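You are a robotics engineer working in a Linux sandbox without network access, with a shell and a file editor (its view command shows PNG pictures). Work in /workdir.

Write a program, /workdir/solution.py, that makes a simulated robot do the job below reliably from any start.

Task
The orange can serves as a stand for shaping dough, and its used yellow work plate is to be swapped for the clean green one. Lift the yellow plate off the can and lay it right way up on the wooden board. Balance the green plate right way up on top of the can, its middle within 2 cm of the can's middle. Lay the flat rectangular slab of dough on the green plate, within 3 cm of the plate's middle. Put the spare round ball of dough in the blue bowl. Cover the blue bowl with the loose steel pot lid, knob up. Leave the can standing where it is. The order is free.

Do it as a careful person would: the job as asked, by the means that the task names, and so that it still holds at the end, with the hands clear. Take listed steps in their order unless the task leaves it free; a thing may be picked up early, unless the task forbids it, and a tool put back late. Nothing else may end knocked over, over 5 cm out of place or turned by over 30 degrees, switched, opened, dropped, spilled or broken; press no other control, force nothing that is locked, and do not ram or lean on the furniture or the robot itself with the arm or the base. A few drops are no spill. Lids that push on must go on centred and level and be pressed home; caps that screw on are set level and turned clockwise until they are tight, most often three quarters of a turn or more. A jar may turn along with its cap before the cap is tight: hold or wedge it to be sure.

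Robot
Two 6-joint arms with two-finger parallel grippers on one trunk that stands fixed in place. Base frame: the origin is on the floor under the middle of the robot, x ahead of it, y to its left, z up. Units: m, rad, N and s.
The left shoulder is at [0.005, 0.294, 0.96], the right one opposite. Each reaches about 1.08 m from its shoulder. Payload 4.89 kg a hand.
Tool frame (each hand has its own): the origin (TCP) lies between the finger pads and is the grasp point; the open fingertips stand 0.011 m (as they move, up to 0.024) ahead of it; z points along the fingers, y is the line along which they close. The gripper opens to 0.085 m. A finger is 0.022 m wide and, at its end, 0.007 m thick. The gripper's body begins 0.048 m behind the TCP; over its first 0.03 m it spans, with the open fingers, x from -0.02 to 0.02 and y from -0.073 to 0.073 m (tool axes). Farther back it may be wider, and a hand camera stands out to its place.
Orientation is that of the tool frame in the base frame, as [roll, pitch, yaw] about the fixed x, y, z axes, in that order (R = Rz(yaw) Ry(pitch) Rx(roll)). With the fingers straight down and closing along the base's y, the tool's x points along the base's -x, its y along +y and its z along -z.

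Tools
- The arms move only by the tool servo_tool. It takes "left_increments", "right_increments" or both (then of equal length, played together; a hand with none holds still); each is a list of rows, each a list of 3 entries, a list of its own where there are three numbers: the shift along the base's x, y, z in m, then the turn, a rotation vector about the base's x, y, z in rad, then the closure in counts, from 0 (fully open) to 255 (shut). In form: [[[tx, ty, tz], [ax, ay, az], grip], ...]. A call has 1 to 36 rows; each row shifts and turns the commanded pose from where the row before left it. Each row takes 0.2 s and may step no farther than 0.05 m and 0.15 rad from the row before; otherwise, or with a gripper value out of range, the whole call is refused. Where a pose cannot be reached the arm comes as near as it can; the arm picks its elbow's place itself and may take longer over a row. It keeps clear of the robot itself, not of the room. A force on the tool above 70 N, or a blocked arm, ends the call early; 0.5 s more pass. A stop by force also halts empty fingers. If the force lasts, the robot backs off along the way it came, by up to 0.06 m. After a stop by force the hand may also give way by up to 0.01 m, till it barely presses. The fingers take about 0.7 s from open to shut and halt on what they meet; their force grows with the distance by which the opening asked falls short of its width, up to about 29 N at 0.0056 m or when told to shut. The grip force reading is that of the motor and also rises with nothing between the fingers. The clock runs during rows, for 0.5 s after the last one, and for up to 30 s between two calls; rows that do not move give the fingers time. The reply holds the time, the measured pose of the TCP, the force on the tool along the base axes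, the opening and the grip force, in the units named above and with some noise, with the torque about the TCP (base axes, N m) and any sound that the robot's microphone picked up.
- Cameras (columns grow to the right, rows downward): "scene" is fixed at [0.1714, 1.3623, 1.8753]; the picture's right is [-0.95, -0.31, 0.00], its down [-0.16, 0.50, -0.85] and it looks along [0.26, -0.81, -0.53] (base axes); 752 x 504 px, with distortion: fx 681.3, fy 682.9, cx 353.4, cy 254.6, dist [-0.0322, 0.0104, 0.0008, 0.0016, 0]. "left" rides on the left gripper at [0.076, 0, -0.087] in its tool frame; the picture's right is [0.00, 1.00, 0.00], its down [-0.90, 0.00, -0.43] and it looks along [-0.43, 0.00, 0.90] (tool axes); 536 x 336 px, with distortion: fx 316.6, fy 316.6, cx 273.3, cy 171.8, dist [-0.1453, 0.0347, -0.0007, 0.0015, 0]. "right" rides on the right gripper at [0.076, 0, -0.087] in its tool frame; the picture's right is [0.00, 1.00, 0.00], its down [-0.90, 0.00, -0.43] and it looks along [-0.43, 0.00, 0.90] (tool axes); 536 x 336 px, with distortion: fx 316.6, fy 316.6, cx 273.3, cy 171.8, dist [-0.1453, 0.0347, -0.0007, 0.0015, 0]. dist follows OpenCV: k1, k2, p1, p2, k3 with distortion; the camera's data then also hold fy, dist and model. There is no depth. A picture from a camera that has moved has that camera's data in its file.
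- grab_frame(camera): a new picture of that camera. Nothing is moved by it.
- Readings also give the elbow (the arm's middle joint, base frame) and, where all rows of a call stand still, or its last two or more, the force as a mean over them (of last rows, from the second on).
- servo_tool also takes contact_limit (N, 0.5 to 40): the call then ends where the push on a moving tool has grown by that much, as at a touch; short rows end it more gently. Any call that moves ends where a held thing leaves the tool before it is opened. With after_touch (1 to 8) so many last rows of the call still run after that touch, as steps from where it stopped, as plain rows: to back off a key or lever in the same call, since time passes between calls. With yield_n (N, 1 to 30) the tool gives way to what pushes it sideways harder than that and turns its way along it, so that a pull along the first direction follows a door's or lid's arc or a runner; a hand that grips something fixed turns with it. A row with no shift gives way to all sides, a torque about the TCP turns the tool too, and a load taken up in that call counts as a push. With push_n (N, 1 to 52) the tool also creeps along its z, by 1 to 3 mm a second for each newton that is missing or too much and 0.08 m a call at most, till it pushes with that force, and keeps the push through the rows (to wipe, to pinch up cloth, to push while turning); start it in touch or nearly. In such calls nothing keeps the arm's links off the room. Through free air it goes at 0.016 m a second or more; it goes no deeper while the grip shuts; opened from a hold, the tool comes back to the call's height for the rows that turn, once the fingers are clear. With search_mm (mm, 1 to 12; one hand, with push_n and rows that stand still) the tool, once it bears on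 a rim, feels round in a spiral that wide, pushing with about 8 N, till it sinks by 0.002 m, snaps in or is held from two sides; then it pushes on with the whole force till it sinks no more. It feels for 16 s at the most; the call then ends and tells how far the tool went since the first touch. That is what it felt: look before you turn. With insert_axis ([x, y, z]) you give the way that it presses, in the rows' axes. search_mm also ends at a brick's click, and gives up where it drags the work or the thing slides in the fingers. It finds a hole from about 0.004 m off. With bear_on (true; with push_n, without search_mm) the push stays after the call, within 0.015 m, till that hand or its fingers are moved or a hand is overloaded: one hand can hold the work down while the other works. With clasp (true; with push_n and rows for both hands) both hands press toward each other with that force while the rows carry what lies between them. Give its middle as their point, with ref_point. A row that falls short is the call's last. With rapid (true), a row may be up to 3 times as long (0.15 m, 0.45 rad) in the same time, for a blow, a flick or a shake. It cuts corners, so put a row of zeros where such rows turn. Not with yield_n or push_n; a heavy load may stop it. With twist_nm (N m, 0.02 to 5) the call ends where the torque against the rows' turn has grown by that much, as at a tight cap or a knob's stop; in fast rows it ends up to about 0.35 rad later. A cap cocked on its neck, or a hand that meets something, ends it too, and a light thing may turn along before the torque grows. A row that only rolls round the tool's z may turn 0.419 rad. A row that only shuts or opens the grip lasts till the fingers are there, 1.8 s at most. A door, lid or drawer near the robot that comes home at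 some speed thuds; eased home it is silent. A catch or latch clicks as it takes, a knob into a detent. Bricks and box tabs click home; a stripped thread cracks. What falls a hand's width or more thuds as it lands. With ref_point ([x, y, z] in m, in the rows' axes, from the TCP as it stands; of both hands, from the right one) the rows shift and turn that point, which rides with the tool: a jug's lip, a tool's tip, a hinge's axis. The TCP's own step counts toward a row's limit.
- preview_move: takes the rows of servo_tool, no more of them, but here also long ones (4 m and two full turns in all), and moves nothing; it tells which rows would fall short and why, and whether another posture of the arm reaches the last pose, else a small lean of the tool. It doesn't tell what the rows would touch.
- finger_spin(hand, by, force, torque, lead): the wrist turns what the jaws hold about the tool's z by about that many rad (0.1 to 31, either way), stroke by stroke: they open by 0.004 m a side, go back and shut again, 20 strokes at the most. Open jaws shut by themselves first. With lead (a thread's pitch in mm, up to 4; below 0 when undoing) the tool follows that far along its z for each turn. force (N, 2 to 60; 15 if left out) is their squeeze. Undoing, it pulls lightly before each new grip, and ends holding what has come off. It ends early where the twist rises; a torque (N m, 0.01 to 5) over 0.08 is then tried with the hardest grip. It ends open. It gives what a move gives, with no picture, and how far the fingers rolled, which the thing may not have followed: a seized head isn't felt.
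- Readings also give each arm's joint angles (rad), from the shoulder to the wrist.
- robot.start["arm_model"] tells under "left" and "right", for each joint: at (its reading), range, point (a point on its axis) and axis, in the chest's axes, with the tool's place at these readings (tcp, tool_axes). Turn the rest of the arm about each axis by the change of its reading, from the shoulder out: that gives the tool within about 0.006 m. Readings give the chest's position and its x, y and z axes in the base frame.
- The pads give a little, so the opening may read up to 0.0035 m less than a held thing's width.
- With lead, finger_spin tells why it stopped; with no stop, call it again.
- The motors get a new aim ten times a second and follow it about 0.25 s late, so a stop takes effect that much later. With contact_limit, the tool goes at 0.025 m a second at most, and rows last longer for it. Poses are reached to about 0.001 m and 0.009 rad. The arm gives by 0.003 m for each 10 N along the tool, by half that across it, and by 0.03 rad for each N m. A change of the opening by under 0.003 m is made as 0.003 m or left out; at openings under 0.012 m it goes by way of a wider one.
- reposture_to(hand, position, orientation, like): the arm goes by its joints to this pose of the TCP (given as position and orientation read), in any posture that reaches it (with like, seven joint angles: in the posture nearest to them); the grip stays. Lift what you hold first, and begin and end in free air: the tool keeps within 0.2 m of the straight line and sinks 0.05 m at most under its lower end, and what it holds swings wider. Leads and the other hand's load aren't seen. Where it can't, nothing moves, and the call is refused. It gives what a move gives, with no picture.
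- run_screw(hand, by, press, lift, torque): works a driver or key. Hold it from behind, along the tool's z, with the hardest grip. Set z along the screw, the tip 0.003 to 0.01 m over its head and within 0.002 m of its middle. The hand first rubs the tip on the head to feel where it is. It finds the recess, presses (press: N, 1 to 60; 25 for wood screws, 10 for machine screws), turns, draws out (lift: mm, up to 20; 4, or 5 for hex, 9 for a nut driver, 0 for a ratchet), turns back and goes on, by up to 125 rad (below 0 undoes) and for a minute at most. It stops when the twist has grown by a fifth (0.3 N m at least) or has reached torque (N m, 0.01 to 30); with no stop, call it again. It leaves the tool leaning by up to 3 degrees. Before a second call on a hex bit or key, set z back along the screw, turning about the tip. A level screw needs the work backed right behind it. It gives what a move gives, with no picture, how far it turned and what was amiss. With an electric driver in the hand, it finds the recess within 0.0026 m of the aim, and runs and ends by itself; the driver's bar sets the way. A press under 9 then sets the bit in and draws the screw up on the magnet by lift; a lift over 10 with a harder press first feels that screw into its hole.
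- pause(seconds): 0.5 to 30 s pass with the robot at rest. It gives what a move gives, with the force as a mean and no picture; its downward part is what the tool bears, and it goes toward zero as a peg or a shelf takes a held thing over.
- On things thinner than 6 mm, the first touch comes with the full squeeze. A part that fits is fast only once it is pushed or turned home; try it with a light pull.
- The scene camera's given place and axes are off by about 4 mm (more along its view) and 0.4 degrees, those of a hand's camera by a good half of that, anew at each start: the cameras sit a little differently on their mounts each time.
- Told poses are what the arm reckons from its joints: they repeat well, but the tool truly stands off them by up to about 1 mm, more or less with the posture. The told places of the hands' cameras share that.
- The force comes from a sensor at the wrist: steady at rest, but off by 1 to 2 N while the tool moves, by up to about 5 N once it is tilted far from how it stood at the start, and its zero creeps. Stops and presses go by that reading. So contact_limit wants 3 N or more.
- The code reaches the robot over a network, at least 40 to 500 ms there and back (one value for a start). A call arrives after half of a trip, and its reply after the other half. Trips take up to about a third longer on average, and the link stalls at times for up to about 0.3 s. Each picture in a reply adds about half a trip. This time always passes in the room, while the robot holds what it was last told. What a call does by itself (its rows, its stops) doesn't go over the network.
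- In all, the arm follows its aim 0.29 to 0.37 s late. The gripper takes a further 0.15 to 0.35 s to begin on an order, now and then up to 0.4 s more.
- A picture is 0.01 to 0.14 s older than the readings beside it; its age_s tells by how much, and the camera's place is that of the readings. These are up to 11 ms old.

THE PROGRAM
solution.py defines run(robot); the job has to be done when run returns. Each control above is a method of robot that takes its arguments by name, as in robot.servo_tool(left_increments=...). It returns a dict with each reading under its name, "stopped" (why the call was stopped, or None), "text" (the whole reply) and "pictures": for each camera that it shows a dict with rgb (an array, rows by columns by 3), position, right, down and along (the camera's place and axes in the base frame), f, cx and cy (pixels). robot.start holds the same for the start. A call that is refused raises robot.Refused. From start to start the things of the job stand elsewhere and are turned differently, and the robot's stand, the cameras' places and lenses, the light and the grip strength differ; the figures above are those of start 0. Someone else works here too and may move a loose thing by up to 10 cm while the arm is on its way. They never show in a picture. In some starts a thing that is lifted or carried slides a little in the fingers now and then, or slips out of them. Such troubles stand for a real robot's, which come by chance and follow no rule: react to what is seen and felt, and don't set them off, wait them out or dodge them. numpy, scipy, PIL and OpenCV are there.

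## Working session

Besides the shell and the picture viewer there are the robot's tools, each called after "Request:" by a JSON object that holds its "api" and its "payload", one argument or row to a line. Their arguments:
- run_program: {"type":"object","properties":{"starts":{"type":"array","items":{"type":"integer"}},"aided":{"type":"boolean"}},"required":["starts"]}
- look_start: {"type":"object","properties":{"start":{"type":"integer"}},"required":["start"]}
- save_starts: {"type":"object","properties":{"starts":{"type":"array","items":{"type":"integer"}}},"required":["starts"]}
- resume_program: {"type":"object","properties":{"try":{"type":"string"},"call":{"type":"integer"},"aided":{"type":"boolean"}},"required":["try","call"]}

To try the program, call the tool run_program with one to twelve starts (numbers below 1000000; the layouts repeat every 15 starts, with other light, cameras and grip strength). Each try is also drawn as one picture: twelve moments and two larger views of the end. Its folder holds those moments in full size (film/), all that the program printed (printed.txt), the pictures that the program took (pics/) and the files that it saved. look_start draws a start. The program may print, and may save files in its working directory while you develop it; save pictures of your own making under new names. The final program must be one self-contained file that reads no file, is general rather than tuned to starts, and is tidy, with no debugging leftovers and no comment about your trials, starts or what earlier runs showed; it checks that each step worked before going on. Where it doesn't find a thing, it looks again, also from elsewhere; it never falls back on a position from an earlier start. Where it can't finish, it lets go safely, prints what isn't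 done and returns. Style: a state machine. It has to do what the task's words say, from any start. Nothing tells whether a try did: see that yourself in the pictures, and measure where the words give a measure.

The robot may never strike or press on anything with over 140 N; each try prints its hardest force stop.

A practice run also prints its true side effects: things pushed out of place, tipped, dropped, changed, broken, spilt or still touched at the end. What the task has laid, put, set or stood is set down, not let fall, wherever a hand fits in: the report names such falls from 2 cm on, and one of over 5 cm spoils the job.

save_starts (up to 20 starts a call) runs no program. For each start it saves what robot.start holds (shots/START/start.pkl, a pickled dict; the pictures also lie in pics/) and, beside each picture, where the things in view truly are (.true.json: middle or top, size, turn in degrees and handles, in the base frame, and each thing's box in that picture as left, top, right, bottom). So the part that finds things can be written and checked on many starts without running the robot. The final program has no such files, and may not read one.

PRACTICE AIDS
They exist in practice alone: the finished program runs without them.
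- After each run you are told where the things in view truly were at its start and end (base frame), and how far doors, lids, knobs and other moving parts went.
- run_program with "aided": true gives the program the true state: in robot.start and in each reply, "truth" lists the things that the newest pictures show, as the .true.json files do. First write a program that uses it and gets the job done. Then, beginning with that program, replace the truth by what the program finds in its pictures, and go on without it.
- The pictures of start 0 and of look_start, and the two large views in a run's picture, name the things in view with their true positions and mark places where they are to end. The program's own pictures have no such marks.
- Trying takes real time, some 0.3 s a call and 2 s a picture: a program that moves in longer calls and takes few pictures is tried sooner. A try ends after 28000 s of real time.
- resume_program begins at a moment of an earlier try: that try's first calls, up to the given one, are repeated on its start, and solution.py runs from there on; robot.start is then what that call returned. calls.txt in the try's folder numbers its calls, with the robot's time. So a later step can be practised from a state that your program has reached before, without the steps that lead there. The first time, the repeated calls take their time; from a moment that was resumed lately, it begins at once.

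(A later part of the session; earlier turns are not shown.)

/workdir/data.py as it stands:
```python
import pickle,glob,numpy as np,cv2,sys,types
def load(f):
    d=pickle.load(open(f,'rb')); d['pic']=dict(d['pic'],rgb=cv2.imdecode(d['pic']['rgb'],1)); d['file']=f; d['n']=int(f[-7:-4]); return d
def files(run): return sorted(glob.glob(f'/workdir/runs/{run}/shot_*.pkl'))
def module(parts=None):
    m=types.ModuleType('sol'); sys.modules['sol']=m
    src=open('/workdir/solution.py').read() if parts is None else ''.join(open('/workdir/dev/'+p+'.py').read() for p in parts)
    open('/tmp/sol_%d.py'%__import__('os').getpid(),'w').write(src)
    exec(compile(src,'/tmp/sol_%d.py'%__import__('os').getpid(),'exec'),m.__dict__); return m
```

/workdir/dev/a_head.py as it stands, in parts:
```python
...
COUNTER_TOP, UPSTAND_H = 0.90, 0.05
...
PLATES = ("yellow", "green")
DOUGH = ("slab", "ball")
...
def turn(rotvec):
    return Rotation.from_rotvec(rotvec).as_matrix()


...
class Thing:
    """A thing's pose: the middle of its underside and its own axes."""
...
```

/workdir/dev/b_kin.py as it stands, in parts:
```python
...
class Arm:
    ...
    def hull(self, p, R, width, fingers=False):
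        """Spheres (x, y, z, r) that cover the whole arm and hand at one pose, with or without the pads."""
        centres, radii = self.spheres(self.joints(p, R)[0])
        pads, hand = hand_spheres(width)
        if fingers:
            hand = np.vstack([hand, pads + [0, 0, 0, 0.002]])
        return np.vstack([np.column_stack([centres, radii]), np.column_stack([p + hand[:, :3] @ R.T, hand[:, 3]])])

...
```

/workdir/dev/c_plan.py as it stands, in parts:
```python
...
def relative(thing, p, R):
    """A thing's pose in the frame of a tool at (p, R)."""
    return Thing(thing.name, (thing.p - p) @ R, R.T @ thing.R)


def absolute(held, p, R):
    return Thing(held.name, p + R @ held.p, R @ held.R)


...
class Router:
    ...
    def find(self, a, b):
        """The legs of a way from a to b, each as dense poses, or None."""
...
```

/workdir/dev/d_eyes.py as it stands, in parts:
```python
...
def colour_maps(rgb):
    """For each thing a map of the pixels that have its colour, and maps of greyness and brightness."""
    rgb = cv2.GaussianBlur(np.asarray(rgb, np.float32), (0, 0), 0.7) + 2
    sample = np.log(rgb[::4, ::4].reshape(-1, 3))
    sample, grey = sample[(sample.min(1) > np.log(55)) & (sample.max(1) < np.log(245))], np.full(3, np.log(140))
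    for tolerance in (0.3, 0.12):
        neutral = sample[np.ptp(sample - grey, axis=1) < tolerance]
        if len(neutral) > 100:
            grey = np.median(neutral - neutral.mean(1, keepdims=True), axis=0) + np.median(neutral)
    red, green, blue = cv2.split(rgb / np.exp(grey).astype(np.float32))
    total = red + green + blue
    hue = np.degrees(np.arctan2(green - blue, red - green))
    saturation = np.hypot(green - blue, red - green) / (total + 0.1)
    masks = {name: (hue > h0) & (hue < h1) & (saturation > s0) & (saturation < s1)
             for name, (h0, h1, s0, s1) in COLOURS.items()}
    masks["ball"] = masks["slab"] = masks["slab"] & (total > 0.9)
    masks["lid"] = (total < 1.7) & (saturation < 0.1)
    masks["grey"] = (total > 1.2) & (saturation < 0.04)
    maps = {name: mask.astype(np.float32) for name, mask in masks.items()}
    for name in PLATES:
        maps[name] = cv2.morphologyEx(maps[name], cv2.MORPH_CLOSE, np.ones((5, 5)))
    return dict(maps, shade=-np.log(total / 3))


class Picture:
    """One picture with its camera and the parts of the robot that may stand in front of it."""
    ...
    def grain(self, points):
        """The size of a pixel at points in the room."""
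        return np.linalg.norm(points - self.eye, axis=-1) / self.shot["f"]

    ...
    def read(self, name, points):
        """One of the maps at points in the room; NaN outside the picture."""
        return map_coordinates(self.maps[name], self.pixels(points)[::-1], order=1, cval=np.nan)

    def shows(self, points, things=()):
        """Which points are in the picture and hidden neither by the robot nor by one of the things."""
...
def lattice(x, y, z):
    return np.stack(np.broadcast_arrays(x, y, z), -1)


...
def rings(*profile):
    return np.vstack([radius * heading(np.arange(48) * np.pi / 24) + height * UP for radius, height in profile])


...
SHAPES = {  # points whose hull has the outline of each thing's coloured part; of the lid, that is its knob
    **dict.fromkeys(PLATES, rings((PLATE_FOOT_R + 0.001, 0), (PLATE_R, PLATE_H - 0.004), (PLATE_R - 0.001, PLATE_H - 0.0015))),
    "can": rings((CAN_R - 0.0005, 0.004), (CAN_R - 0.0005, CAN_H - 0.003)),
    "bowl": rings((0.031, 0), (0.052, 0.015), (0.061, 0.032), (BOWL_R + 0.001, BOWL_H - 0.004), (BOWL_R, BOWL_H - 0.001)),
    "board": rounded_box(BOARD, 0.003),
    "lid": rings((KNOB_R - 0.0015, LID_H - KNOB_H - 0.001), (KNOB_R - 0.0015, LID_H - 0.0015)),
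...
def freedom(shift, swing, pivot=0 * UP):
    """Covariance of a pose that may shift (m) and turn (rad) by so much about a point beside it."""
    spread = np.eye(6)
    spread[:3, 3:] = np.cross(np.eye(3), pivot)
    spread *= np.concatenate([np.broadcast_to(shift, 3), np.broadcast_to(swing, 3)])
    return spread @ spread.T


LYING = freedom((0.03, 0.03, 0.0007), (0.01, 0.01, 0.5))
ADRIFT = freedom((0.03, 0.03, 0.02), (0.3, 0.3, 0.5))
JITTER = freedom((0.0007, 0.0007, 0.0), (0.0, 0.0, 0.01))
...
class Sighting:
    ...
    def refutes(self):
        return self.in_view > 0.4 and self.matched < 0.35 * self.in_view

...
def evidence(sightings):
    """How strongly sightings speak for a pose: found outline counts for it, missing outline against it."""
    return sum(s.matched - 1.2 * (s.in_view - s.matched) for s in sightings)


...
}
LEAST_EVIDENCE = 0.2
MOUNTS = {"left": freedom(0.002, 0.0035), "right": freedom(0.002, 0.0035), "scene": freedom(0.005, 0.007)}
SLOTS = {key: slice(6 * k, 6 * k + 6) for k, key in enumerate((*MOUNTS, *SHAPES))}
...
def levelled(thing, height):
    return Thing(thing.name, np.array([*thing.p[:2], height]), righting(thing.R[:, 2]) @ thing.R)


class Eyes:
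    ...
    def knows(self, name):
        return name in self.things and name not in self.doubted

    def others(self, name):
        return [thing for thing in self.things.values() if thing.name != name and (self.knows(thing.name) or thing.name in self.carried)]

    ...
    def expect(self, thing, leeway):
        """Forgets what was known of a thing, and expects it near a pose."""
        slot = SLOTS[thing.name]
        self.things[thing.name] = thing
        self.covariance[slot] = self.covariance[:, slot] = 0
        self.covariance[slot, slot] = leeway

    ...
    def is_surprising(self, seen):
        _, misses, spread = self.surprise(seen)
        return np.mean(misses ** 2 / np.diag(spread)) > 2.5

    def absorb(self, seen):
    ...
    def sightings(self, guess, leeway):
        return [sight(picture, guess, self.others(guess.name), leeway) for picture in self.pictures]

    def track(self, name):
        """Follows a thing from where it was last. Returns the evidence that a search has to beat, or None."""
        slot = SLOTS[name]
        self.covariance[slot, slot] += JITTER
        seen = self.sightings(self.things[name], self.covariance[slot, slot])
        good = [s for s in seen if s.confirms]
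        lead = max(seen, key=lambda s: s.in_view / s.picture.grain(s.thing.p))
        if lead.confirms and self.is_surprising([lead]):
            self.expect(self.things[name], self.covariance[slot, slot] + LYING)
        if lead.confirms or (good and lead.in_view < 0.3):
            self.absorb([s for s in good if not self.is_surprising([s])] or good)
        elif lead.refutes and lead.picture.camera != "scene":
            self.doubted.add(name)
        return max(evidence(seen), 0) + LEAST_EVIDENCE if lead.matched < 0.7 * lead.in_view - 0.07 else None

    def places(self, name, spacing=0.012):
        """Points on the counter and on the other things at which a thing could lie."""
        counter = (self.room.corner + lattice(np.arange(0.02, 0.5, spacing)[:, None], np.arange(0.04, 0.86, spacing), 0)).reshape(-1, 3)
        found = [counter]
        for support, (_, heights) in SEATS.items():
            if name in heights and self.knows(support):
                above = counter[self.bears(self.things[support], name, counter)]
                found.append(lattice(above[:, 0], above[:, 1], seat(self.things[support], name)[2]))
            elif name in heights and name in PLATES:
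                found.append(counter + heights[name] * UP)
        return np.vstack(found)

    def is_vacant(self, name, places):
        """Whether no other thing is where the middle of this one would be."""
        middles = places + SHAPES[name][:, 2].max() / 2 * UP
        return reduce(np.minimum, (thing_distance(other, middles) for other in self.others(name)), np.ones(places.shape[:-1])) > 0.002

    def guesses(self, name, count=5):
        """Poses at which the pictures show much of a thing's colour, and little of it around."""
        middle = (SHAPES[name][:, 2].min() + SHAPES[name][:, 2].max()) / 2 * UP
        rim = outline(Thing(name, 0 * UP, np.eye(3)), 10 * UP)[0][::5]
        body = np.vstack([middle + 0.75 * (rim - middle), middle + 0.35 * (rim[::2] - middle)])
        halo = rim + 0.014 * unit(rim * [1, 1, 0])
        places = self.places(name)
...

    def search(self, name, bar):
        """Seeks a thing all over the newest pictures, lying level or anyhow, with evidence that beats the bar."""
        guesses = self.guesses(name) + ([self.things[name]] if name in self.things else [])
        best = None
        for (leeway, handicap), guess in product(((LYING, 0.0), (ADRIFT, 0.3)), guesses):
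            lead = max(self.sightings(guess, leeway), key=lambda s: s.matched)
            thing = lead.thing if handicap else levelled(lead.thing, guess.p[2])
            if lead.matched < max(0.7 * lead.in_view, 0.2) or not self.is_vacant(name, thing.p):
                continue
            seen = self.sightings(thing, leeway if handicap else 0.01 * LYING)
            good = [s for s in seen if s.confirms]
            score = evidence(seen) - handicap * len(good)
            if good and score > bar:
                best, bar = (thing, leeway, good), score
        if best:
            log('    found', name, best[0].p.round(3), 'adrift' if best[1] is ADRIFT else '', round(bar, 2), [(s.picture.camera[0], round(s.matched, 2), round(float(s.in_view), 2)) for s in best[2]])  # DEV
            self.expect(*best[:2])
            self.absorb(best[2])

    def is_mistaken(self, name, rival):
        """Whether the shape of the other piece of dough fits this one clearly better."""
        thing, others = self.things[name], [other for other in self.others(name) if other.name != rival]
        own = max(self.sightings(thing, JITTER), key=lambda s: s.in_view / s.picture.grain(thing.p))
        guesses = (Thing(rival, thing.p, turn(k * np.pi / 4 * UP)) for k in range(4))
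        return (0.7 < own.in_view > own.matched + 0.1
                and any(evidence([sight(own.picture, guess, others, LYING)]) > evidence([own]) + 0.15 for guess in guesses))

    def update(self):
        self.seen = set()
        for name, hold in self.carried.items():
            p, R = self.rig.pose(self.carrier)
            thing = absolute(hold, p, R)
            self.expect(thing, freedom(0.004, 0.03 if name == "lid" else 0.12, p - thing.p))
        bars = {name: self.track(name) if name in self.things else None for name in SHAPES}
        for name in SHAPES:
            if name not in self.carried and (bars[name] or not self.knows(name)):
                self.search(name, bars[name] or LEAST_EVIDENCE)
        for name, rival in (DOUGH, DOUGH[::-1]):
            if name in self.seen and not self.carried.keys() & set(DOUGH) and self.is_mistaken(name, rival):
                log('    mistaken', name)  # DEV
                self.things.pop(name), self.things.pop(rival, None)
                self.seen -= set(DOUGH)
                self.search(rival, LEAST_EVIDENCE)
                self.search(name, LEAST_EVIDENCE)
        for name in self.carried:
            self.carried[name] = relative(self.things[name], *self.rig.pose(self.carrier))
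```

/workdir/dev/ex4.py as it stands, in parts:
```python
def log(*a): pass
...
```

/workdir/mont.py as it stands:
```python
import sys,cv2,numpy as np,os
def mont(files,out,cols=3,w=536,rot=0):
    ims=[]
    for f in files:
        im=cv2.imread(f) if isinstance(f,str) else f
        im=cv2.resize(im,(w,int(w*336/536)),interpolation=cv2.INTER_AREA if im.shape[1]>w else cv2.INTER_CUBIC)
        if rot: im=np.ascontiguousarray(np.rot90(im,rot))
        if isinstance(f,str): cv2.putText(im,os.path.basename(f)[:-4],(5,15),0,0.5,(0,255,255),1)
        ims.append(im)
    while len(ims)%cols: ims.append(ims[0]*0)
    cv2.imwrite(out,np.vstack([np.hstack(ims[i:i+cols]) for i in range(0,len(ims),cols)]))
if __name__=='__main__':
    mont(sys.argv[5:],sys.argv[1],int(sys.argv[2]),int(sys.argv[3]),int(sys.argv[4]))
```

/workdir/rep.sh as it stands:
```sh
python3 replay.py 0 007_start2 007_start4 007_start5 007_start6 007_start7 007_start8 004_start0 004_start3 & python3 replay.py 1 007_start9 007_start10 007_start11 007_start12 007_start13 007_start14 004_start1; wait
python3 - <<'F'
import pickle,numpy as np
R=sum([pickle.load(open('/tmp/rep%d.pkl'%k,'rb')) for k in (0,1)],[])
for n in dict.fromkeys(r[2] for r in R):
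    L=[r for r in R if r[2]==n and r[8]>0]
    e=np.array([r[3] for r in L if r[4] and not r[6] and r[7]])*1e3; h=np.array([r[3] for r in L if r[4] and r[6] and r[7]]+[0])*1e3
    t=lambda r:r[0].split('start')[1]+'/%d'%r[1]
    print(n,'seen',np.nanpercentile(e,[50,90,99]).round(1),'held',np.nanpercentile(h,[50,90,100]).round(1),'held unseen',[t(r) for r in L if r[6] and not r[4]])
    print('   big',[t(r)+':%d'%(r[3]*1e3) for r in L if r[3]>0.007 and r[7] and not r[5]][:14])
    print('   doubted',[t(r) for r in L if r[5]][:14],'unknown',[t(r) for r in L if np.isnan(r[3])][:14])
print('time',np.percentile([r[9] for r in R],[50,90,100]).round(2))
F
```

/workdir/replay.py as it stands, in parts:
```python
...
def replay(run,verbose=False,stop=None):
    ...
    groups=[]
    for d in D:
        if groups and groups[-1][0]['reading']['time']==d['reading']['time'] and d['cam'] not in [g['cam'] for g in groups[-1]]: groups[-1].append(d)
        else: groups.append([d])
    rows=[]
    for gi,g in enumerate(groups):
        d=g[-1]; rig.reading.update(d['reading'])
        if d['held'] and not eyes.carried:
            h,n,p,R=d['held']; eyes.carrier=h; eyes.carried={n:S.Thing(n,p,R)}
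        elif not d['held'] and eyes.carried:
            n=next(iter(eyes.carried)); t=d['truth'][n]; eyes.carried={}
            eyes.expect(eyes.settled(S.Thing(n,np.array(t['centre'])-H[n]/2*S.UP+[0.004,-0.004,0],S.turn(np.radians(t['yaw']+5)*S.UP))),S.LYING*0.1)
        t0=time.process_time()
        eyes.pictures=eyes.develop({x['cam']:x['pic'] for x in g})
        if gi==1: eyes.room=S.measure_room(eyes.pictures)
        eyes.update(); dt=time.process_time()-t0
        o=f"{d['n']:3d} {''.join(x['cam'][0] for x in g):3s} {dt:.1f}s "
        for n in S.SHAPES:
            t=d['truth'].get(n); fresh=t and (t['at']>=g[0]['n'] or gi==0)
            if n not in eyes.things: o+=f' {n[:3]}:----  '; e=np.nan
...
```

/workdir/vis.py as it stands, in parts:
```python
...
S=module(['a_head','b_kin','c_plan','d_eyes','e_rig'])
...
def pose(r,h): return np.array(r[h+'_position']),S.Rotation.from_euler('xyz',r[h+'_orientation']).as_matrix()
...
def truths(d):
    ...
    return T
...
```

```bash
cd /workdir; python3 replay.py 004_start0 | cut -c1-150 | sed -n 1,62p
```

```text
    found yellow [0.637 0.034 1.015]  1.57 [('s', 0.97, 1.0), ('r', 0.35, 0.47), ('l', 0.55, 0.65)]
    found green [ 0.598 -0.201  0.953]  2.09 [('s', 0.62, 0.65), ('r', 0.97, 1.0), ('l', 0.58, 0.58)]
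    found can [0.629 0.031 0.9  ]  0.74 [('s', 0.37, 0.47), ('r', 0.25, 0.3), ('l', 0.3, 0.3)]
    found board [0.561 0.225 0.9  ]  2.05 [('s', 1.0, 1.0), ('r', 0.22, 0.3), ('l', 0.93, 0.93)]
    found lid [0.794 0.091 0.9  ]  0.71 [('s', 0.87, 1.0)]
    found ball [ 0.806 -0.072  0.9  ]  2.0 [('s', 1.0, 1.0), ('r', 1.0, 1.0)]
    found slab [ 0.754 -0.231  0.9  ]  0.85 [('s', 0.3, 0.3), ('r', 0.55, 0.55)]
  3 srl 5.1s  yel: 1.4+  gre: 1.1+  can: 0.7+  bow:----   boa: 1.0+  lid: 1.2+  bal: 0.6+  sla: 0.8+ 
  6 lrs 1.2s  yel: 1.4+  gre: 1.0+  can: 1.4+  bow:----   boa: 1.4+  lid: 0.5+  bal: 1.3+  sla: 0.4+ 
  7 l   0.1s  yel: 1.2+  gre: 1.3+  can: 0.9   bow:----   boa: 0.6+  lid: 1.0   bal: 0.5   sla: 2.7+ 
    found lid [0.767 0.077 0.9  ]  0.28 [('l', 0.28, 0.28)]
  8 l   0.3s  yel: 1.2+  gre: 1.4   can: 1.1+  bow:----   boa: 0.6   lid:33.1+  bal: 0.4+  sla: 2.9  
  9 l   0.1s  yel: 1.3+  gre: 1.3   can: 1.0+  bow:----   boa: 1.8+  lid:31.5+  bal: 0.4   sla: 3.3+ 
 10 l   0.1s  yel: 8.9+h gre: 1.3   can: 1.1+  bow:----   boa: 1.8   lid:30.3+  bal: 0.4   sla: 3.3  
    found lid [0.884 0.471 0.9  ]  0.53 [('l', 0.73, 0.8)]
 12 lr  0.7s  yel: 3.5+h gre: 1.6+  can: 1.2+  bow:----   boa: 1.8+  lid:398.0+  bal: 0.6+  sla: 3.0+ 
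 14 lr  0.3s  yel: 2.2+  gre: 1.7+  can: 1.2+  bow:----   boa: 1.4+  lid:398.1+  bal: 0.8+  sla: 2.8+ 
 15 l   0.1s  yel: 2.2   gre: 1.7+  can: 1.2   bow:----   boa: 1.4   lid:397.8   bal: 0.7   sla: 2.8  
    found bowl [ 0.601 -0.199  0.9  ]  0.37 [('l', 0.37, 0.37)]
 16 l   0.3s  yel: 2.2   gre: 1.8+  can: 1.1   bow: 2.5+  boa: 1.4   lid:398.1   bal: 0.8   sla: 2.8  
 17 l   0.0s  yel: 2.2   gre: 1.8+  can: 1.1   bow: 3.2+  boa: 1.4   lid:398.5   bal: 0.8   sla: 2.9  
 18 l   0.1s  yel: 2.2   gre: 1.4+h can: 1.1   bow: 2.6+  boa: 1.4   lid:398.4   bal: 0.8   sla: 2.9  
 20 lr  0.4s  yel: 2.2   gre: 1.2+h can: 1.2+  bow: 2.2+  boa: 1.4   lid:398.5   bal: 0.5+  sla: 2.2+ 
 22 lr  0.6s  yel: 3.5+  gre: 1.0+  can: 1.1+  bow: 2.0+  boa: 1.4   lid:398.9   bal: 0.5+  sla: 1.7+ 
 23 l   0.1s  yel: 3.5   gre: 1.0   can: 1.1   bow: 2.0   boa: 1.4   lid:398.7   bal: 1.0+  sla: 1.8+ 
 24 l   0.1s  yel: 3.7   gre: 0.8   can: 1.2   bow: 0.9+  boa: 1.5   lid:398.5   bal: 0.9   sla: 0.3+ 
 25 l   0.0s  yel: 3.7   gre: 0.8   can: 1.2   bow: 0.9   boa: 1.5   lid:398.5   bal: 0.9   sla: 0.5+ 
    found lid [0.794 0.091 0.9  ]  0.71 [('s', 0.87, 1.0)]
 27 ls  0.7s  yel: 2.4+  gre: 1.5+  can: 1.0+  bow: 0.9   boa: 1.3+  lid: 0.5+  bal: 0.5+  sla: 1.4? 
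 30 lrs 0.6s  yel: 1.7+  gre: 1.1+  can: 1.1+  bow: 0.7+  boa: 1.3+  lid: 0.8+  bal: 0.2+  sla: 1.0+ 
    found slab [ 0.746 -0.234  0.894] adrift 0.63 [('l', 0.97, 1.0)]
 31 l   0.4s  yel: 1.7   gre: 1.1   can: 1.1   bow: 0.7   boa: 1.3   lid: 0.8   bal: 0.7+  sla:10.3+ 
 32 l   0.1s  yel: 1.8   gre: 1.0   can: 1.2   bow: 1.5+  boa: 1.4   lid: 0.9   bal: 0.6   sla: 8.5+ 
 33 l   0.3s  yel: 1.8   gre: 1.0   can: 1.2   bow: 1.5   boa: 1.4   lid: 0.9   bal: 0.6   sla: 8.5  
    found slab [ 0.754 -0.281  0.864] adrift 0.25 [('l', 0.57, 0.58)]
 35 ls  0.5s  yel: 1.9+  gre: 1.9+  can: 1.3+  bow: 1.6   boa: 1.4+  lid: 0.9+  bal: 0.5+  sla:69.7+ 
    found slab [ 0.756 -0.231  0.897] adrift 0.51 [('r', 0.78, 0.78)]
 38 lrs 1.2s  yel: 1.7+  gre: 1.1+  can: 1.3+  bow: 1.1+  boa: 1.2+  lid: 0.9+  bal: 0.2+  sla: 9.7+ 
    found slab [ 0.747 -0.235  0.895] adrift 0.63 [('l', 0.97, 1.0)]
 39 l   0.4s  yel: 1.7   gre: 1.1   can: 1.3   bow: 1.2   boa: 1.2   lid: 0.9   bal: 0.7+  sla: 9.8+ 
 40 l   0.1s  yel: 1.8   gre: 1.1   can: 1.4   bow: 1.8+  boa: 1.3   lid: 1.0   bal: 0.7   sla: 9.2+ 
 41 l   0.4s  yel: 1.8   gre: 1.1   can: 1.4   bow: 1.8   boa: 1.3   lid: 1.0   bal: 0.7   sla: 9.7+ 
    found slab [ 0.755 -0.281  0.864] adrift 0.25 [('l', 0.57, 0.58)]
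 43 ls  0.6s  yel: 1.8+  gre: 1.8+  can: 1.4+  bow: 1.8+  boa: 1.3+  lid: 1.0+  bal: 0.4+  sla:70.2+ 
    found slab [ 0.754 -0.231  0.899] adrift 0.66 [('r', 0.83, 0.83)]
 46 lrs 1.2s  yel: 1.7+  gre: 1.1+  can: 1.4+  bow: 1.5+  boa: 1.3+  lid: 1.0+  bal: 0.2+  sla: 3.3+ 
    found slab [ 0.747 -0.231  0.895] adrift 0.59 [('l', 0.95, 1.0)]
 47 l   0.4s  yel: 1.7   gre: 1.1   can: 1.4   bow: 1.5   boa: 1.3   lid: 1.0   bal: 0.7+  sla:11.0+ 
 48 l   0.1s  yel: 1.7   gre: 1.1   can: 1.5   bow: 1.9+  boa: 1.4   lid: 1.1   bal: 0.6   sla:14.1+ 
 49 l   0.3s  yel: 1.7   gre: 1.1   can: 1.5   bow: 1.9   boa: 1.4   lid: 1.1   bal: 0.6   sla:14.1  
 51 ls  0.4s  yel: 1.8+  gre: 1.9+  can: 1.5+  bow: 2.0+  boa: 1.4+  lid: 1.1+  bal: 0.5+  sla:13.9? 
 54 lrs 0.6s  yel: 1.7+  gre: 1.2+  can: 1.4+  bow: 1.7+  boa: 1.3+  lid: 1.2+  bal: 0.4+  sla:12.7+ 
 55 l   0.1s  yel: 1.7   gre: 1.2   can: 1.4   bow: 1.7   boa: 1.2   lid: 1.2   bal: 0.8+  sla:12.6+ 
 56 l   0.1s  yel: 1.8   gre: 1.1   can: 1.5   bow: 2.2+  boa: 1.3   lid: 1.2   bal: 0.8   sla:13.2+ 
 57 l   0.3s  yel: 1.8   gre: 1.1   can: 1.5   bow: 2.2   boa: 1.3   lid: 1.2   bal: 0.8   sla:13.2  
 59 ls  0.5s  yel: 1.8+  gre: 1.8+  can: 1.5+  bow: 2.2+  boa: 1.4+  lid: 1.2+  bal: 0.7+  sla:13.1? 
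 62 lrs 0.6s  yel: 1.8+  gre: 1.1+  can: 1.6+  bow: 2.0+  boa: 1.4+  lid: 1.3+  bal: 0.5+  sla:12.7+ 
 63 l   0.1s  yel: 1.7   gre: 1.1   can: 1.6   bow: 2.0   boa: 1.4   lid: 1.3   bal: 0.7+  sla:12.5+ 
    found slab [ 0.754 -0.269  0.862] adrift 0.55 [('l', 0.93, 1.0)]
 64 l   0.3s  yel: 1.8   gre: 1.0   can: 1.6   bow: 2.3+  boa: 1.4   lid: 1.4   bal: 0.7   sla:60.6+ 
 65 l   0.3s  yel: 1.8   gre: 1.0   can: 1.6   bow: 2.3   boa: 1.4   lid: 1.4   bal: 0.7   sla:60.6  
    found slab [ 0.759 -0.286  0.861] adrift 0.23 [('l', 0.55, 0.57)]
```

```bash
cd /workdir; python3 dbg.py view/o1.png 4/6:bowl:ls 5/6:bowl:ls 0/8:lid 14/12:lid 11/23:can 11/30:bowl:r
```

```text
4/6:bowl:ls left in_view 0.28 matched 0.27 err [ 0.5  4.4 -0.1] tilt 0
4/6:bowl:ls scene in_view 0.00 matched 0.00 err [0. 0. 0.] tilt 0
5/6:bowl:ls left in_view 0.22 matched 0.22 err [ 1.3 -0.6  0. ] tilt 0
5/6:bowl:ls scene in_view 0.10 matched 0.07 err [0. 0. 0.] tilt 0
0/8:lid left in_view 0.30 matched 0.30 err [-26.8 -12.8  -0.7] tilt 0
14/12:lid left in_view 0.48 matched 0.37 err [-7.   5.1 -1.1] tilt 0
14/12:lid right in_view 0.33 matched 0.33 err [3.3 1.8 0.1] tilt 0
11/23:can left in_view 0.42 matched 0.20 err [-6.5  9.1  0.1] tilt 0
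11/30:bowl:r right in_view 0.22 matched 0.22 err [1.3 2.6 0.1] tilt 0
```

View /workdir/view/o1.png

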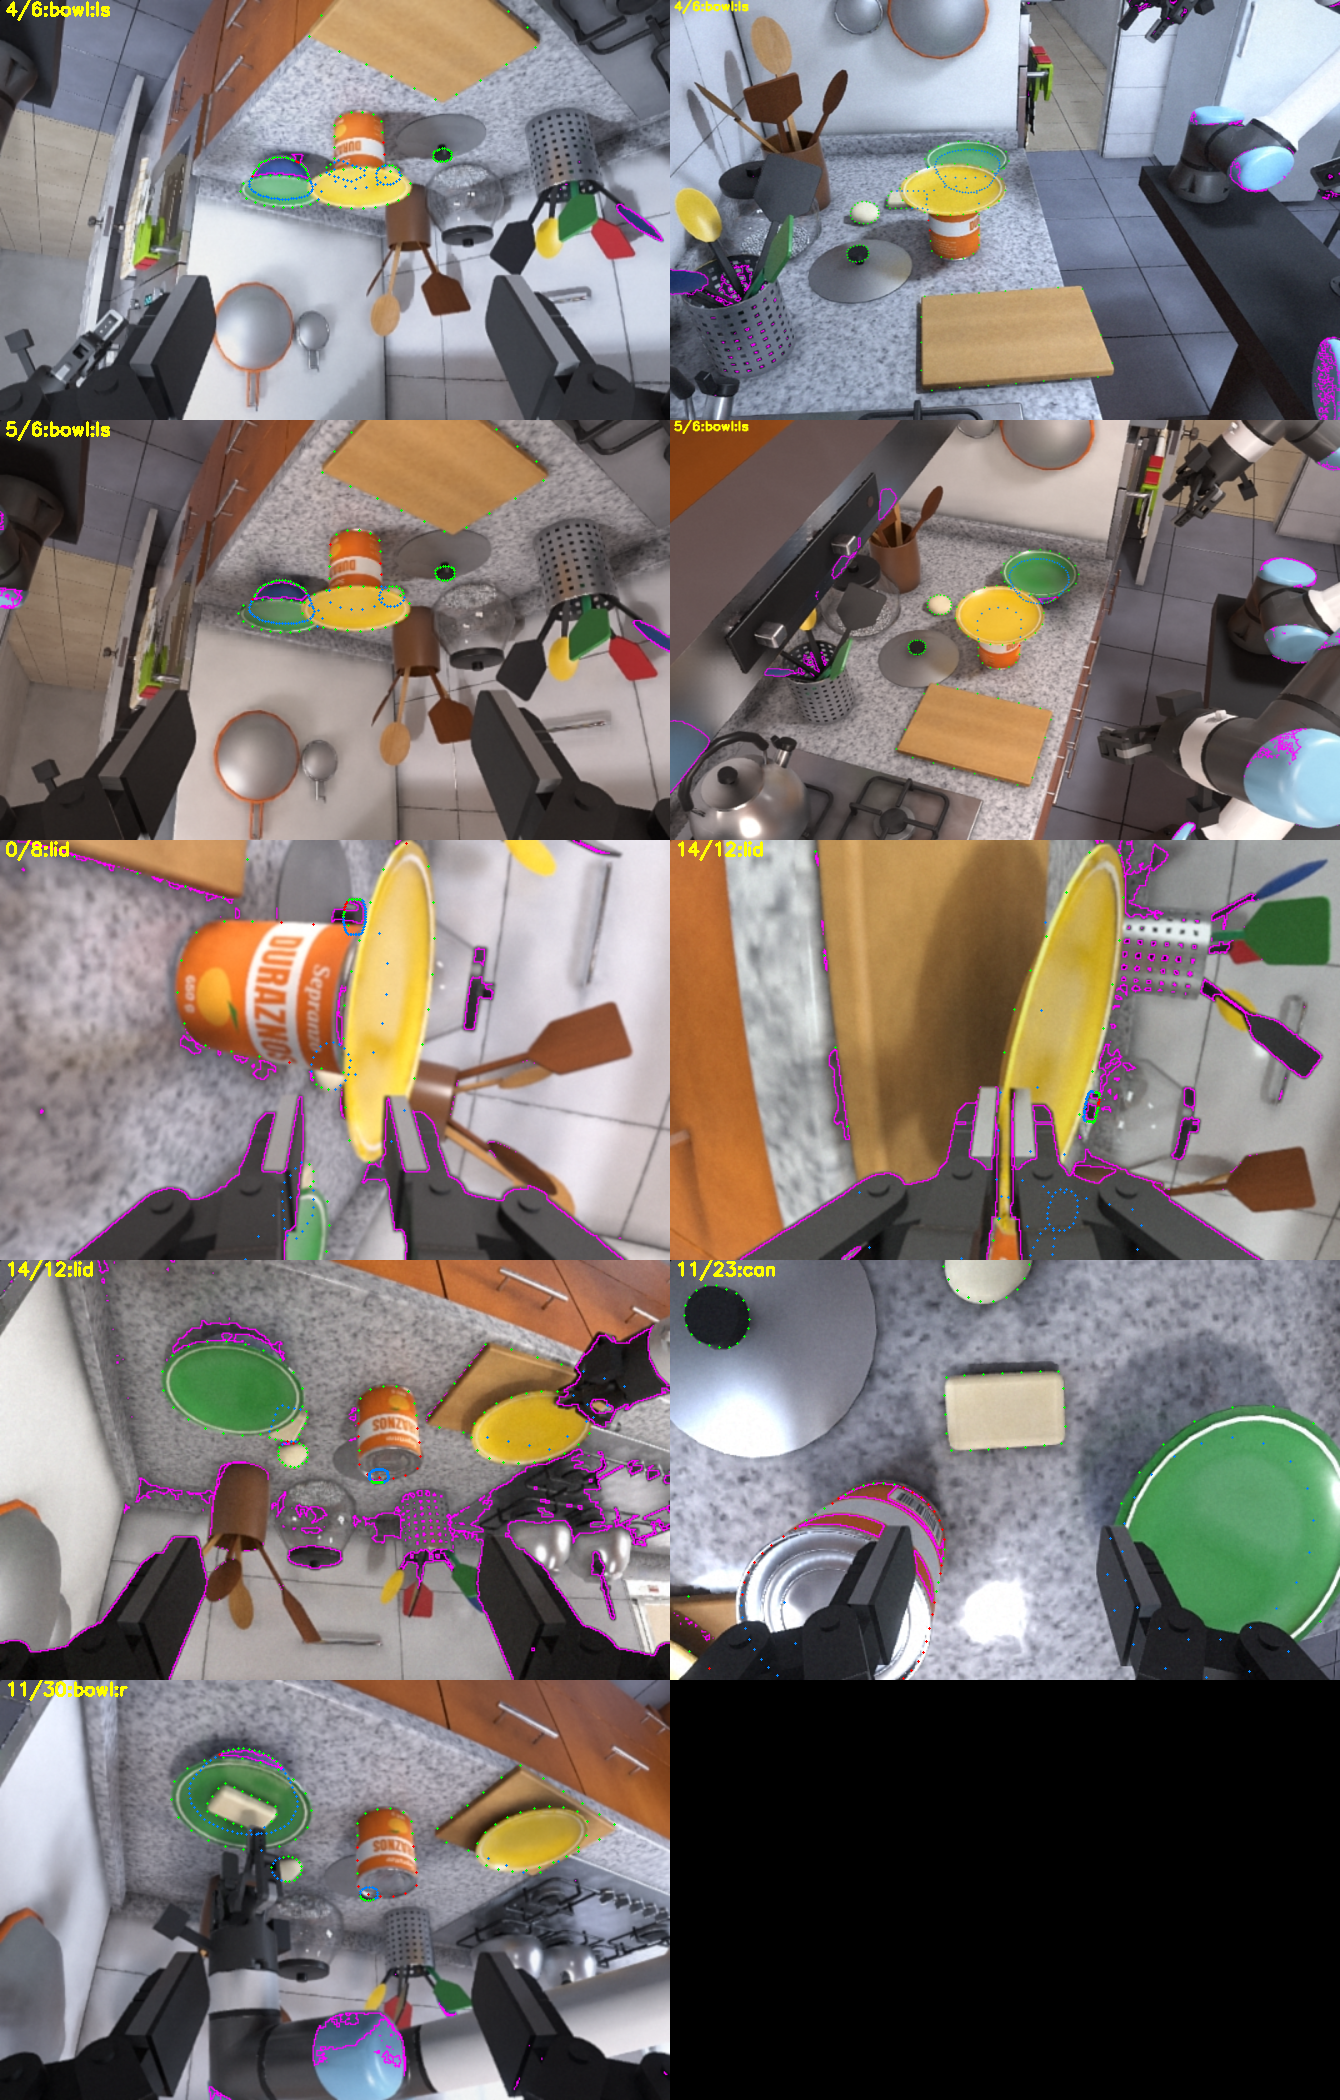

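```bash
cd /workdir; python3 dbg.py view/o1.png 0/31:slab 0/35:slab:l 2/20:slab 2/35:slab:lr 0/89:ball 3/87:ball:r
cat > lidr.py <<'E'
from vis import *
cams=pickle.load(open('/tmp/cams.pkl','rb'))
def picture(d):
    r=d['reading']; sp=[arms[h].hull(*pose(r,h),r[h+'_grip_width'],True) for h in S.HANDS]
    return S.Picture(d['cam'],d['pic'],cams[(d['file'].split('/')[-2],d['cam'])],np.vstack(sp))
R={}; disc=S.rings((0.045,0.013),(0.07,0.008))[::2]
rng=np.random.default_rng(0)
for f in sorted(glob.glob('runs/007_*/shot_*.pkl'))[::2]:
    d=load(f)
    if d['held'] or 'lid' not in d['truth'] or d['truth']['lid']['at']!=d['n']: continue
    pic=picture(d); T=truths(d); o=[t for t in T.values() if t.name!='lid']
    pic.maps['rough']=cv2.morphologyEx(pic.maps['shade'],cv2.MORPH_GRADIENT,np.ones((3,3)))
    for kind,p in (('true',T['lid'].p),('false',np.array([d['room'][0]+rng.uniform(0.05,0.5),d['room'][1]+rng.uniform(0.05,0.85),0.9]))):
        if kind=='false' and np.linalg.norm((p-T['lid'].p)[:2])<0.12: continue
        P=p+disc; sh=pic.shows(P,o)
        if sh.mean()<0.3: continue
        R.setdefault((kind,d['cam']=='scene',np.linalg.norm(p-pic.eye)>0.4),[]).append(np.median(pic.read('rough',P[sh])))
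for k,v in sorted(R.items()): print(k,len(v),np.percentile(v,[0,10,50,90,100]).round(3))
E
python3 lidr.py
```

```text
0/31:slab left in_view 1.00 matched 0.52 err [-11.7  -1.3   0. ] tilt 0
0/35:slab:l left in_view 0.70 matched 0.30 err [14.6  1.1 -0.1] tilt 0
2/20:slab right in_view 0.88 matched 0.38 err [ 0.5  7.2 -1.2] tilt 57
2/20:slab scene in_view 0.77 matched 0.57 err [ 3.8 -8.7 -0.4] tilt 57
2/35:slab:lr right in_view 1.00 matched 0.42 err [15.   4.6 -0.5] tilt 5
0/89:ball left in_view 0.98 matched 0.55 err [1.8 8.7 0.2] tilt 10
3/87:ball:r right in_view 0.00 matched 0.00 err [0. 0. 0.] tilt 15
('false', False, np.False_) 18 [0.036 0.045 0.066 0.089 0.097]
('false', False, np.True_) 53 [0.024 0.059 0.087 0.139 0.218]
('false', True, np.True_) 20 [0.053 0.081 0.103 0.135 0.142]
('true', False, np.False_) 46 [0.012 0.013 0.021 0.032 0.048]
('true', False, np.True_) 51 [0.017 0.021 0.033 0.086 0.303]
('true', True, np.True_) 24 [0.018 0.019 0.029 0.037 0.051]
```

View /workdir/view/o1.png

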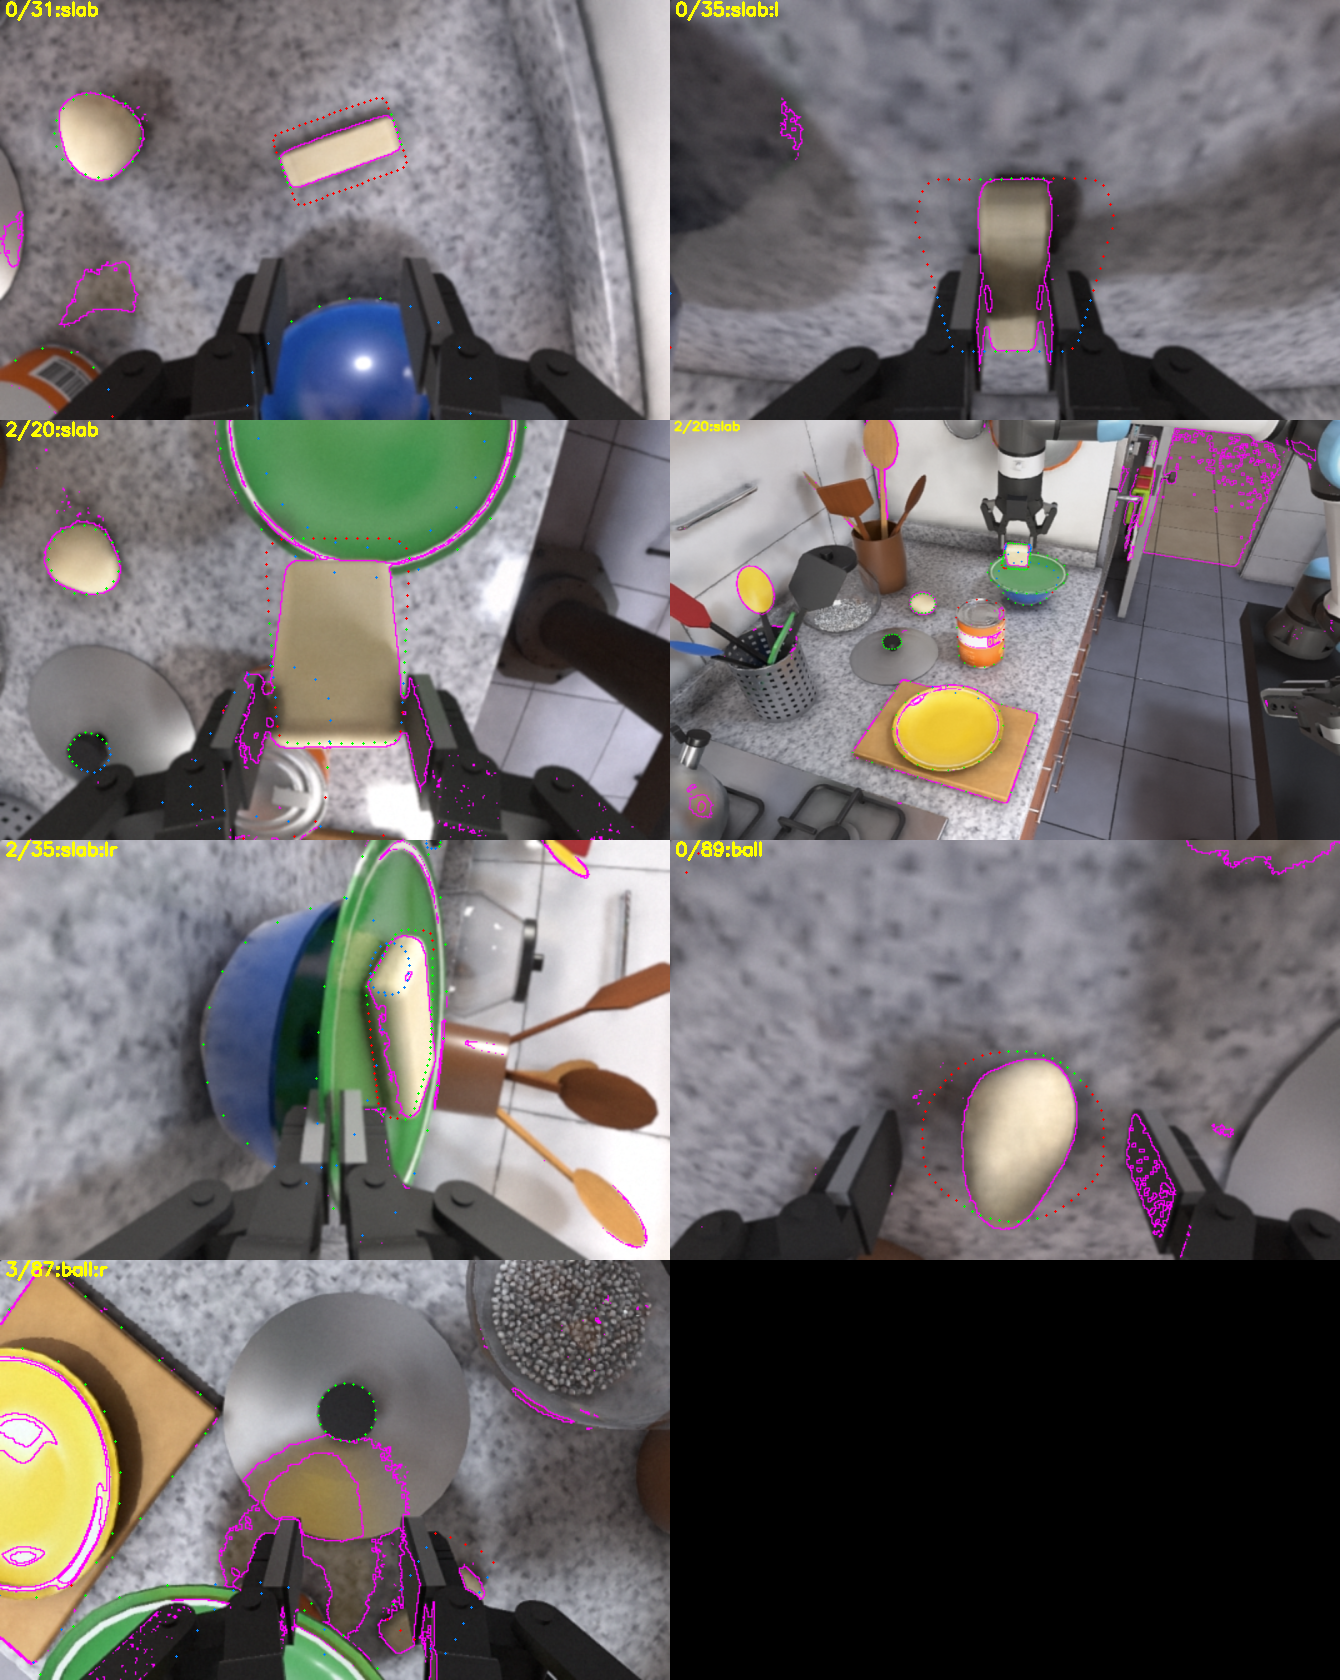

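```bash
cd /workdir; python3 - <<'E'
p='/workdir/dev/d_eyes.py'; s=open(p).read()
s=s.replace('''    return dict(maps, shade=-np.log(total / 3))
''','''    shade = -np.log(total / 3)
    return dict(maps, shade=shade, rough=cv2.morphologyEx(shade, cv2.MORPH_GRADIENT, np.ones((3, 3))))
''').replace("and maps of greyness and brightness.","and maps of greyness, darkness and texture.")
s=s.replace("self.in_view > 0.4 and self.matched < 0.35 * self.in_view","self.in_view > 0.45 and self.matched < 0.35 * self.in_view")
a=s.index("    def track(self, name):"); b=s.index("    def places(self")
s=s[:a]+'''    def track(self, name):
        """Follows a thing from where it was last. Returns the evidence that a search has to beat, or None."""
        slot = SLOTS[name]
        self.covariance[slot, slot] += JITTER
        seen = self.sightings(self.things[name], self.covariance[slot, slot])
        good = [s for s in seen if s.confirms]
        lead = max(seen, key=lambda s: s.in_view ** 2 / s.picture.grain(s.thing.p))
        if lead.confirms and self.is_surprising([lead]):
            self.expect(self.things[name], self.covariance[slot, slot] + LYING)
        if lead.confirms or (good and not lead.refutes):
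            self.absorb([s for s in good if not self.is_surprising([s])] or good)
        elif lead.refutes and lead.picture.camera != "scene":
            self.doubted.add(name)
        if lead.in_view > 0.4 and lead.matched < 0.65 * lead.in_view:
            return max(evidence(seen), 0) + 2 * LEAST_EVIDENCE
        return None

    def track_carried(self, name):
        """Finds how a thing lies in the hand, where it may have slid, swung or drooped."""
        p, R = self.rig.pose(self.carrier)
        hold, finds = self.carried[name], []
        for slip in SLIPS if name != "lid" else SLIPS[:1]:
            guess = absolute(hold, p, R @ turn(slip))
            leeway = freedom(0.004, 0.03 if name == "lid" else 0.12, p - guess.p)
            seen = self.sightings(guess, leeway)
            finds.append((evidence(seen) - 0.2 * np.linalg.norm(slip), guess, leeway, seen))
            if sum(s.matched for s in seen) > 0.8 * sum(s.in_view for s in seen) - 0.05:
                break
        score, guess, leeway, seen = max(finds, key=lambda find: find[0])
        good = [s for s in seen if s.confirms]
        if good and score > 0:
            self.expect(guess, leeway)
            self.absorb(good)
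            self.carried[name] = relative(self.things[name], p, R)
        elif any(s.refutes for s in seen):
            self.doubted.add(name)

'''+s[b:]
a=s.index("    def search(self, name, bar):"); b=s.index("    def is_mistaken")
s=s[:a]+'''    def is_plausible(self, thing, seen):
        """Rules out poses inside other things, dough that is only a glow, and a knob without a lid."""
        if (thing.p + SHAPES[thing.name] @ thing.R.T)[:, 2].min() < COUNTER_TOP - 0.005 or not self.is_vacant(thing.name, thing.p):
            return False
        if thing.name in DOUGH:
            inside, outside = (seen.picture.read("shade", seen.points + k * seen.normals) for k in (-0.007, 0.007))
            return np.mean(inside < outside - 0.1) > 0.5
        if thing.name == "lid":
            disc = thing.p + rings((0.045, 0.013), (0.07, 0.008)) @ thing.R.T
            smooth = seen.picture.read("rough", disc[seen.picture.shows(disc, self.others("lid"))]) < 0.05
            return smooth.sum() > max(0.55 * len(smooth), 20)
        return True

    def search(self, name, bar):
        """Seeks a thing all over the newest pictures, lying level or anyhow, with evidence that beats the bar."""
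        guesses = self.guesses(name) + ([self.things[name]] if name in self.things else [])
        guesses += [Thing(name, lattice(*rider.p[:2], COUNTER_TOP), np.eye(3)) for rider in self.others(name)
                    if name in ("can", "bowl") and rider.name in (*PLATES, "lid") and rider.p[2] > COUNTER_TOP + 0.04]
        best = None
        for (leeway, handicap), guess in product(((LYING, 0.0), (ADRIFT, 0.3)), guesses):
            lead = max(self.sightings(guess, leeway), key=lambda s: evidence([s]))
            thing = lead.thing if handicap else levelled(lead.thing, guess.p[2])
            if lead.matched < max(0.7 * lead.in_view, 0.2) or not self.is_plausible(thing, lead):
                continue
            seen = self.sightings(thing, leeway if handicap else 0.01 * LYING)
            good = [s for s in seen if s.confirms]
            score = evidence(seen) - handicap * len(good)
            if good and score > bar:
                best, bar = (thing, leeway, good), score
        if best:
            log('    found', name, best[0].p.round(3), 'adrift' if best[1] is ADRIFT else '', round(bar, 2), [(s.picture.camera[0], round(s.matched, 2), round(float(s.in_view), 2)) for s in best[2]])  # DEV
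            self.expect(*best[:2])
            self.absorb(best[2])

'''+s[b:]
a=s.index("    def update(self):")
s=s[:a]+'''    def update(self):
        self.seen = set()
        for name, hold in self.carried.items():
            self.expect(absolute(hold, *self.rig.pose(self.carrier)), ADRIFT)
        for name in self.carried:
            self.track_carried(name)
        loose = [name for name in SHAPES if name not in self.carried]
        bars = {name: self.track(name) for name in loose if name in self.things}
        for name in loose:
            if bars.get(name) or not self.knows(name):
                self.search(name, bars.get(name) or LEAST_EVIDENCE)
        for name, rival in (DOUGH, DOUGH[::-1]):
            if name in self.seen and not self.carried.keys() & set(DOUGH) and self.is_mistaken(name, rival):
                log('    mistaken', name)  # DEV
                self.things.pop(name), self.things.pop(rival, None)
                self.seen -= set(DOUGH)
                self.search(rival, LEAST_EVIDENCE)
                self.search(name, LEAST_EVIDENCE)
'''
s=s.replace("LEAST_EVIDENCE = 0.2\n","LEAST_EVIDENCE = 0.18\nSLIPS = np.array([(0, 0, 0), (0.2, 0, 0), (-0.2, 0, 0), *((0, angle, 0) for angle in (0.3, -0.3, 0.6, -0.6, 0.9, -0.9))])\n")
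open(p,'w').write(s)
p='/workdir/replay.py'; s=open(p).read()
s=s.replace("            h,n,p,R=d['held']; eyes.carrier=h; eyes.carried={n:S.Thing(n,p,R)}\n","""            h,n,p,R=d['held']; eyes.carrier=h; eyes.carried={n:S.Thing(n,p,R)}
            if n=='green' and eyes.knows('slab') and eyes.things['slab'].p[2]>0.95: eyes.carried['slab']=S.absolute(S.relative(eyes.things['slab'],eyes.things[n].p,eyes.things[n].R),p,R@np.eye(3)) if 0 else S.absolute(S.relative(eyes.things['slab'],eyes.things[n].p,S.turn(np.radians(d['truth'][n]['yaw'])*S.UP)),p,R)
""")
s=s.replace("""            n=next(iter(eyes.carried)); t=d['truth'][n]; eyes.carried={}
            eyes.expect(""","""          for n in list(eyes.carried):
            t=d['truth'][n]; eyes.carried={}
            eyes.expect(""")
open(p,'w').write(s)
E
sed -i 's/ 004_start0 004_start3/ 004_start3/' rep.sh; time sh rep.sh
```

```text
yellow seen [1.1 2.1 3.1] held [1.8 3.5 7.8] held unseen []
   big ['1/12:7']
   doubted [] unknown []
green seen [1.3 1.9 2.7] held [1.3 2.7 3.7] held unseen ['13/18']
   big []
   doubted [] unknown []
can seen [1.1 1.8 2.4] held [0. 0. 0.] held unseen []
   big []
   doubted [] unknown []
bowl seen [1.5 3.6 5.8] held [0. 0. 0.] held unseen []
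   big ['3/6:7', '10/25:8']
   doubted ['2/32', '3/15', '9/22', '9/23', '11/30', '11/31'] unknown ['5/6', '5/7', '5/8', '5/9', '5/10', '5/12', '5/14', '5/15', '10/6', '10/7', '10/8', '10/9', '10/10', '10/12']
board seen [1.4 2.3 4.2] held [0. 0. 0.] held unseen []
   big []
   doubted [] unknown []
lid seen [1.1 2.1 3.1] held [1.3 2.3 3. ] held unseen []
   big ['11/9:28', '11/10:27', '11/12:27', '11/14:27']
   doubted [] unknown []
ball seen [1.4 3.3 8.2] held [2.4 4.4 8.4] held unseen ['3/82', '3/84']
   big ['3/89:301', '3/90:301', '9/43:8', '9/45:7', '14/35:12', '14/38:10', '14/39:7']
   doubted ['3/84', '3/86', '3/87', '3/88', '3/92', '3/94', '3/97', '1/80', '1/84', '1/85', '1/86', '1/88', '1/92', '1/93'] unknown []
slab seen [ 1.3  2.7 28.5] held [3.1 6.5 8.4] held unseen []
   big ['2/20:165', '2/29:7', '2/35:8', '3/87:73', '3/88:73', '3/89:73', '3/90:73', '3/92:72', '1/38:7', '1/39:7', '1/40:7', '1/41:13', '1/43:13', '1/46:12']
   doubted ['3/35', '3/38', '3/39', '3/40', '3/41', '3/43', '3/46', '3/47', '3/48', '3/49', '3/51', '3/54', '3/55', '3/56'] unknown ['5/6', '3/70', '3/71', '3/72', '3/73', '3/75', '3/78', '3/79', '3/80', '3/81', '3/82', '3/84', '3/86', '11/6']
time [0.13 0.62 4.06]
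real	1m44.492s
user	3m9.246s
sys	0m2.388s
```

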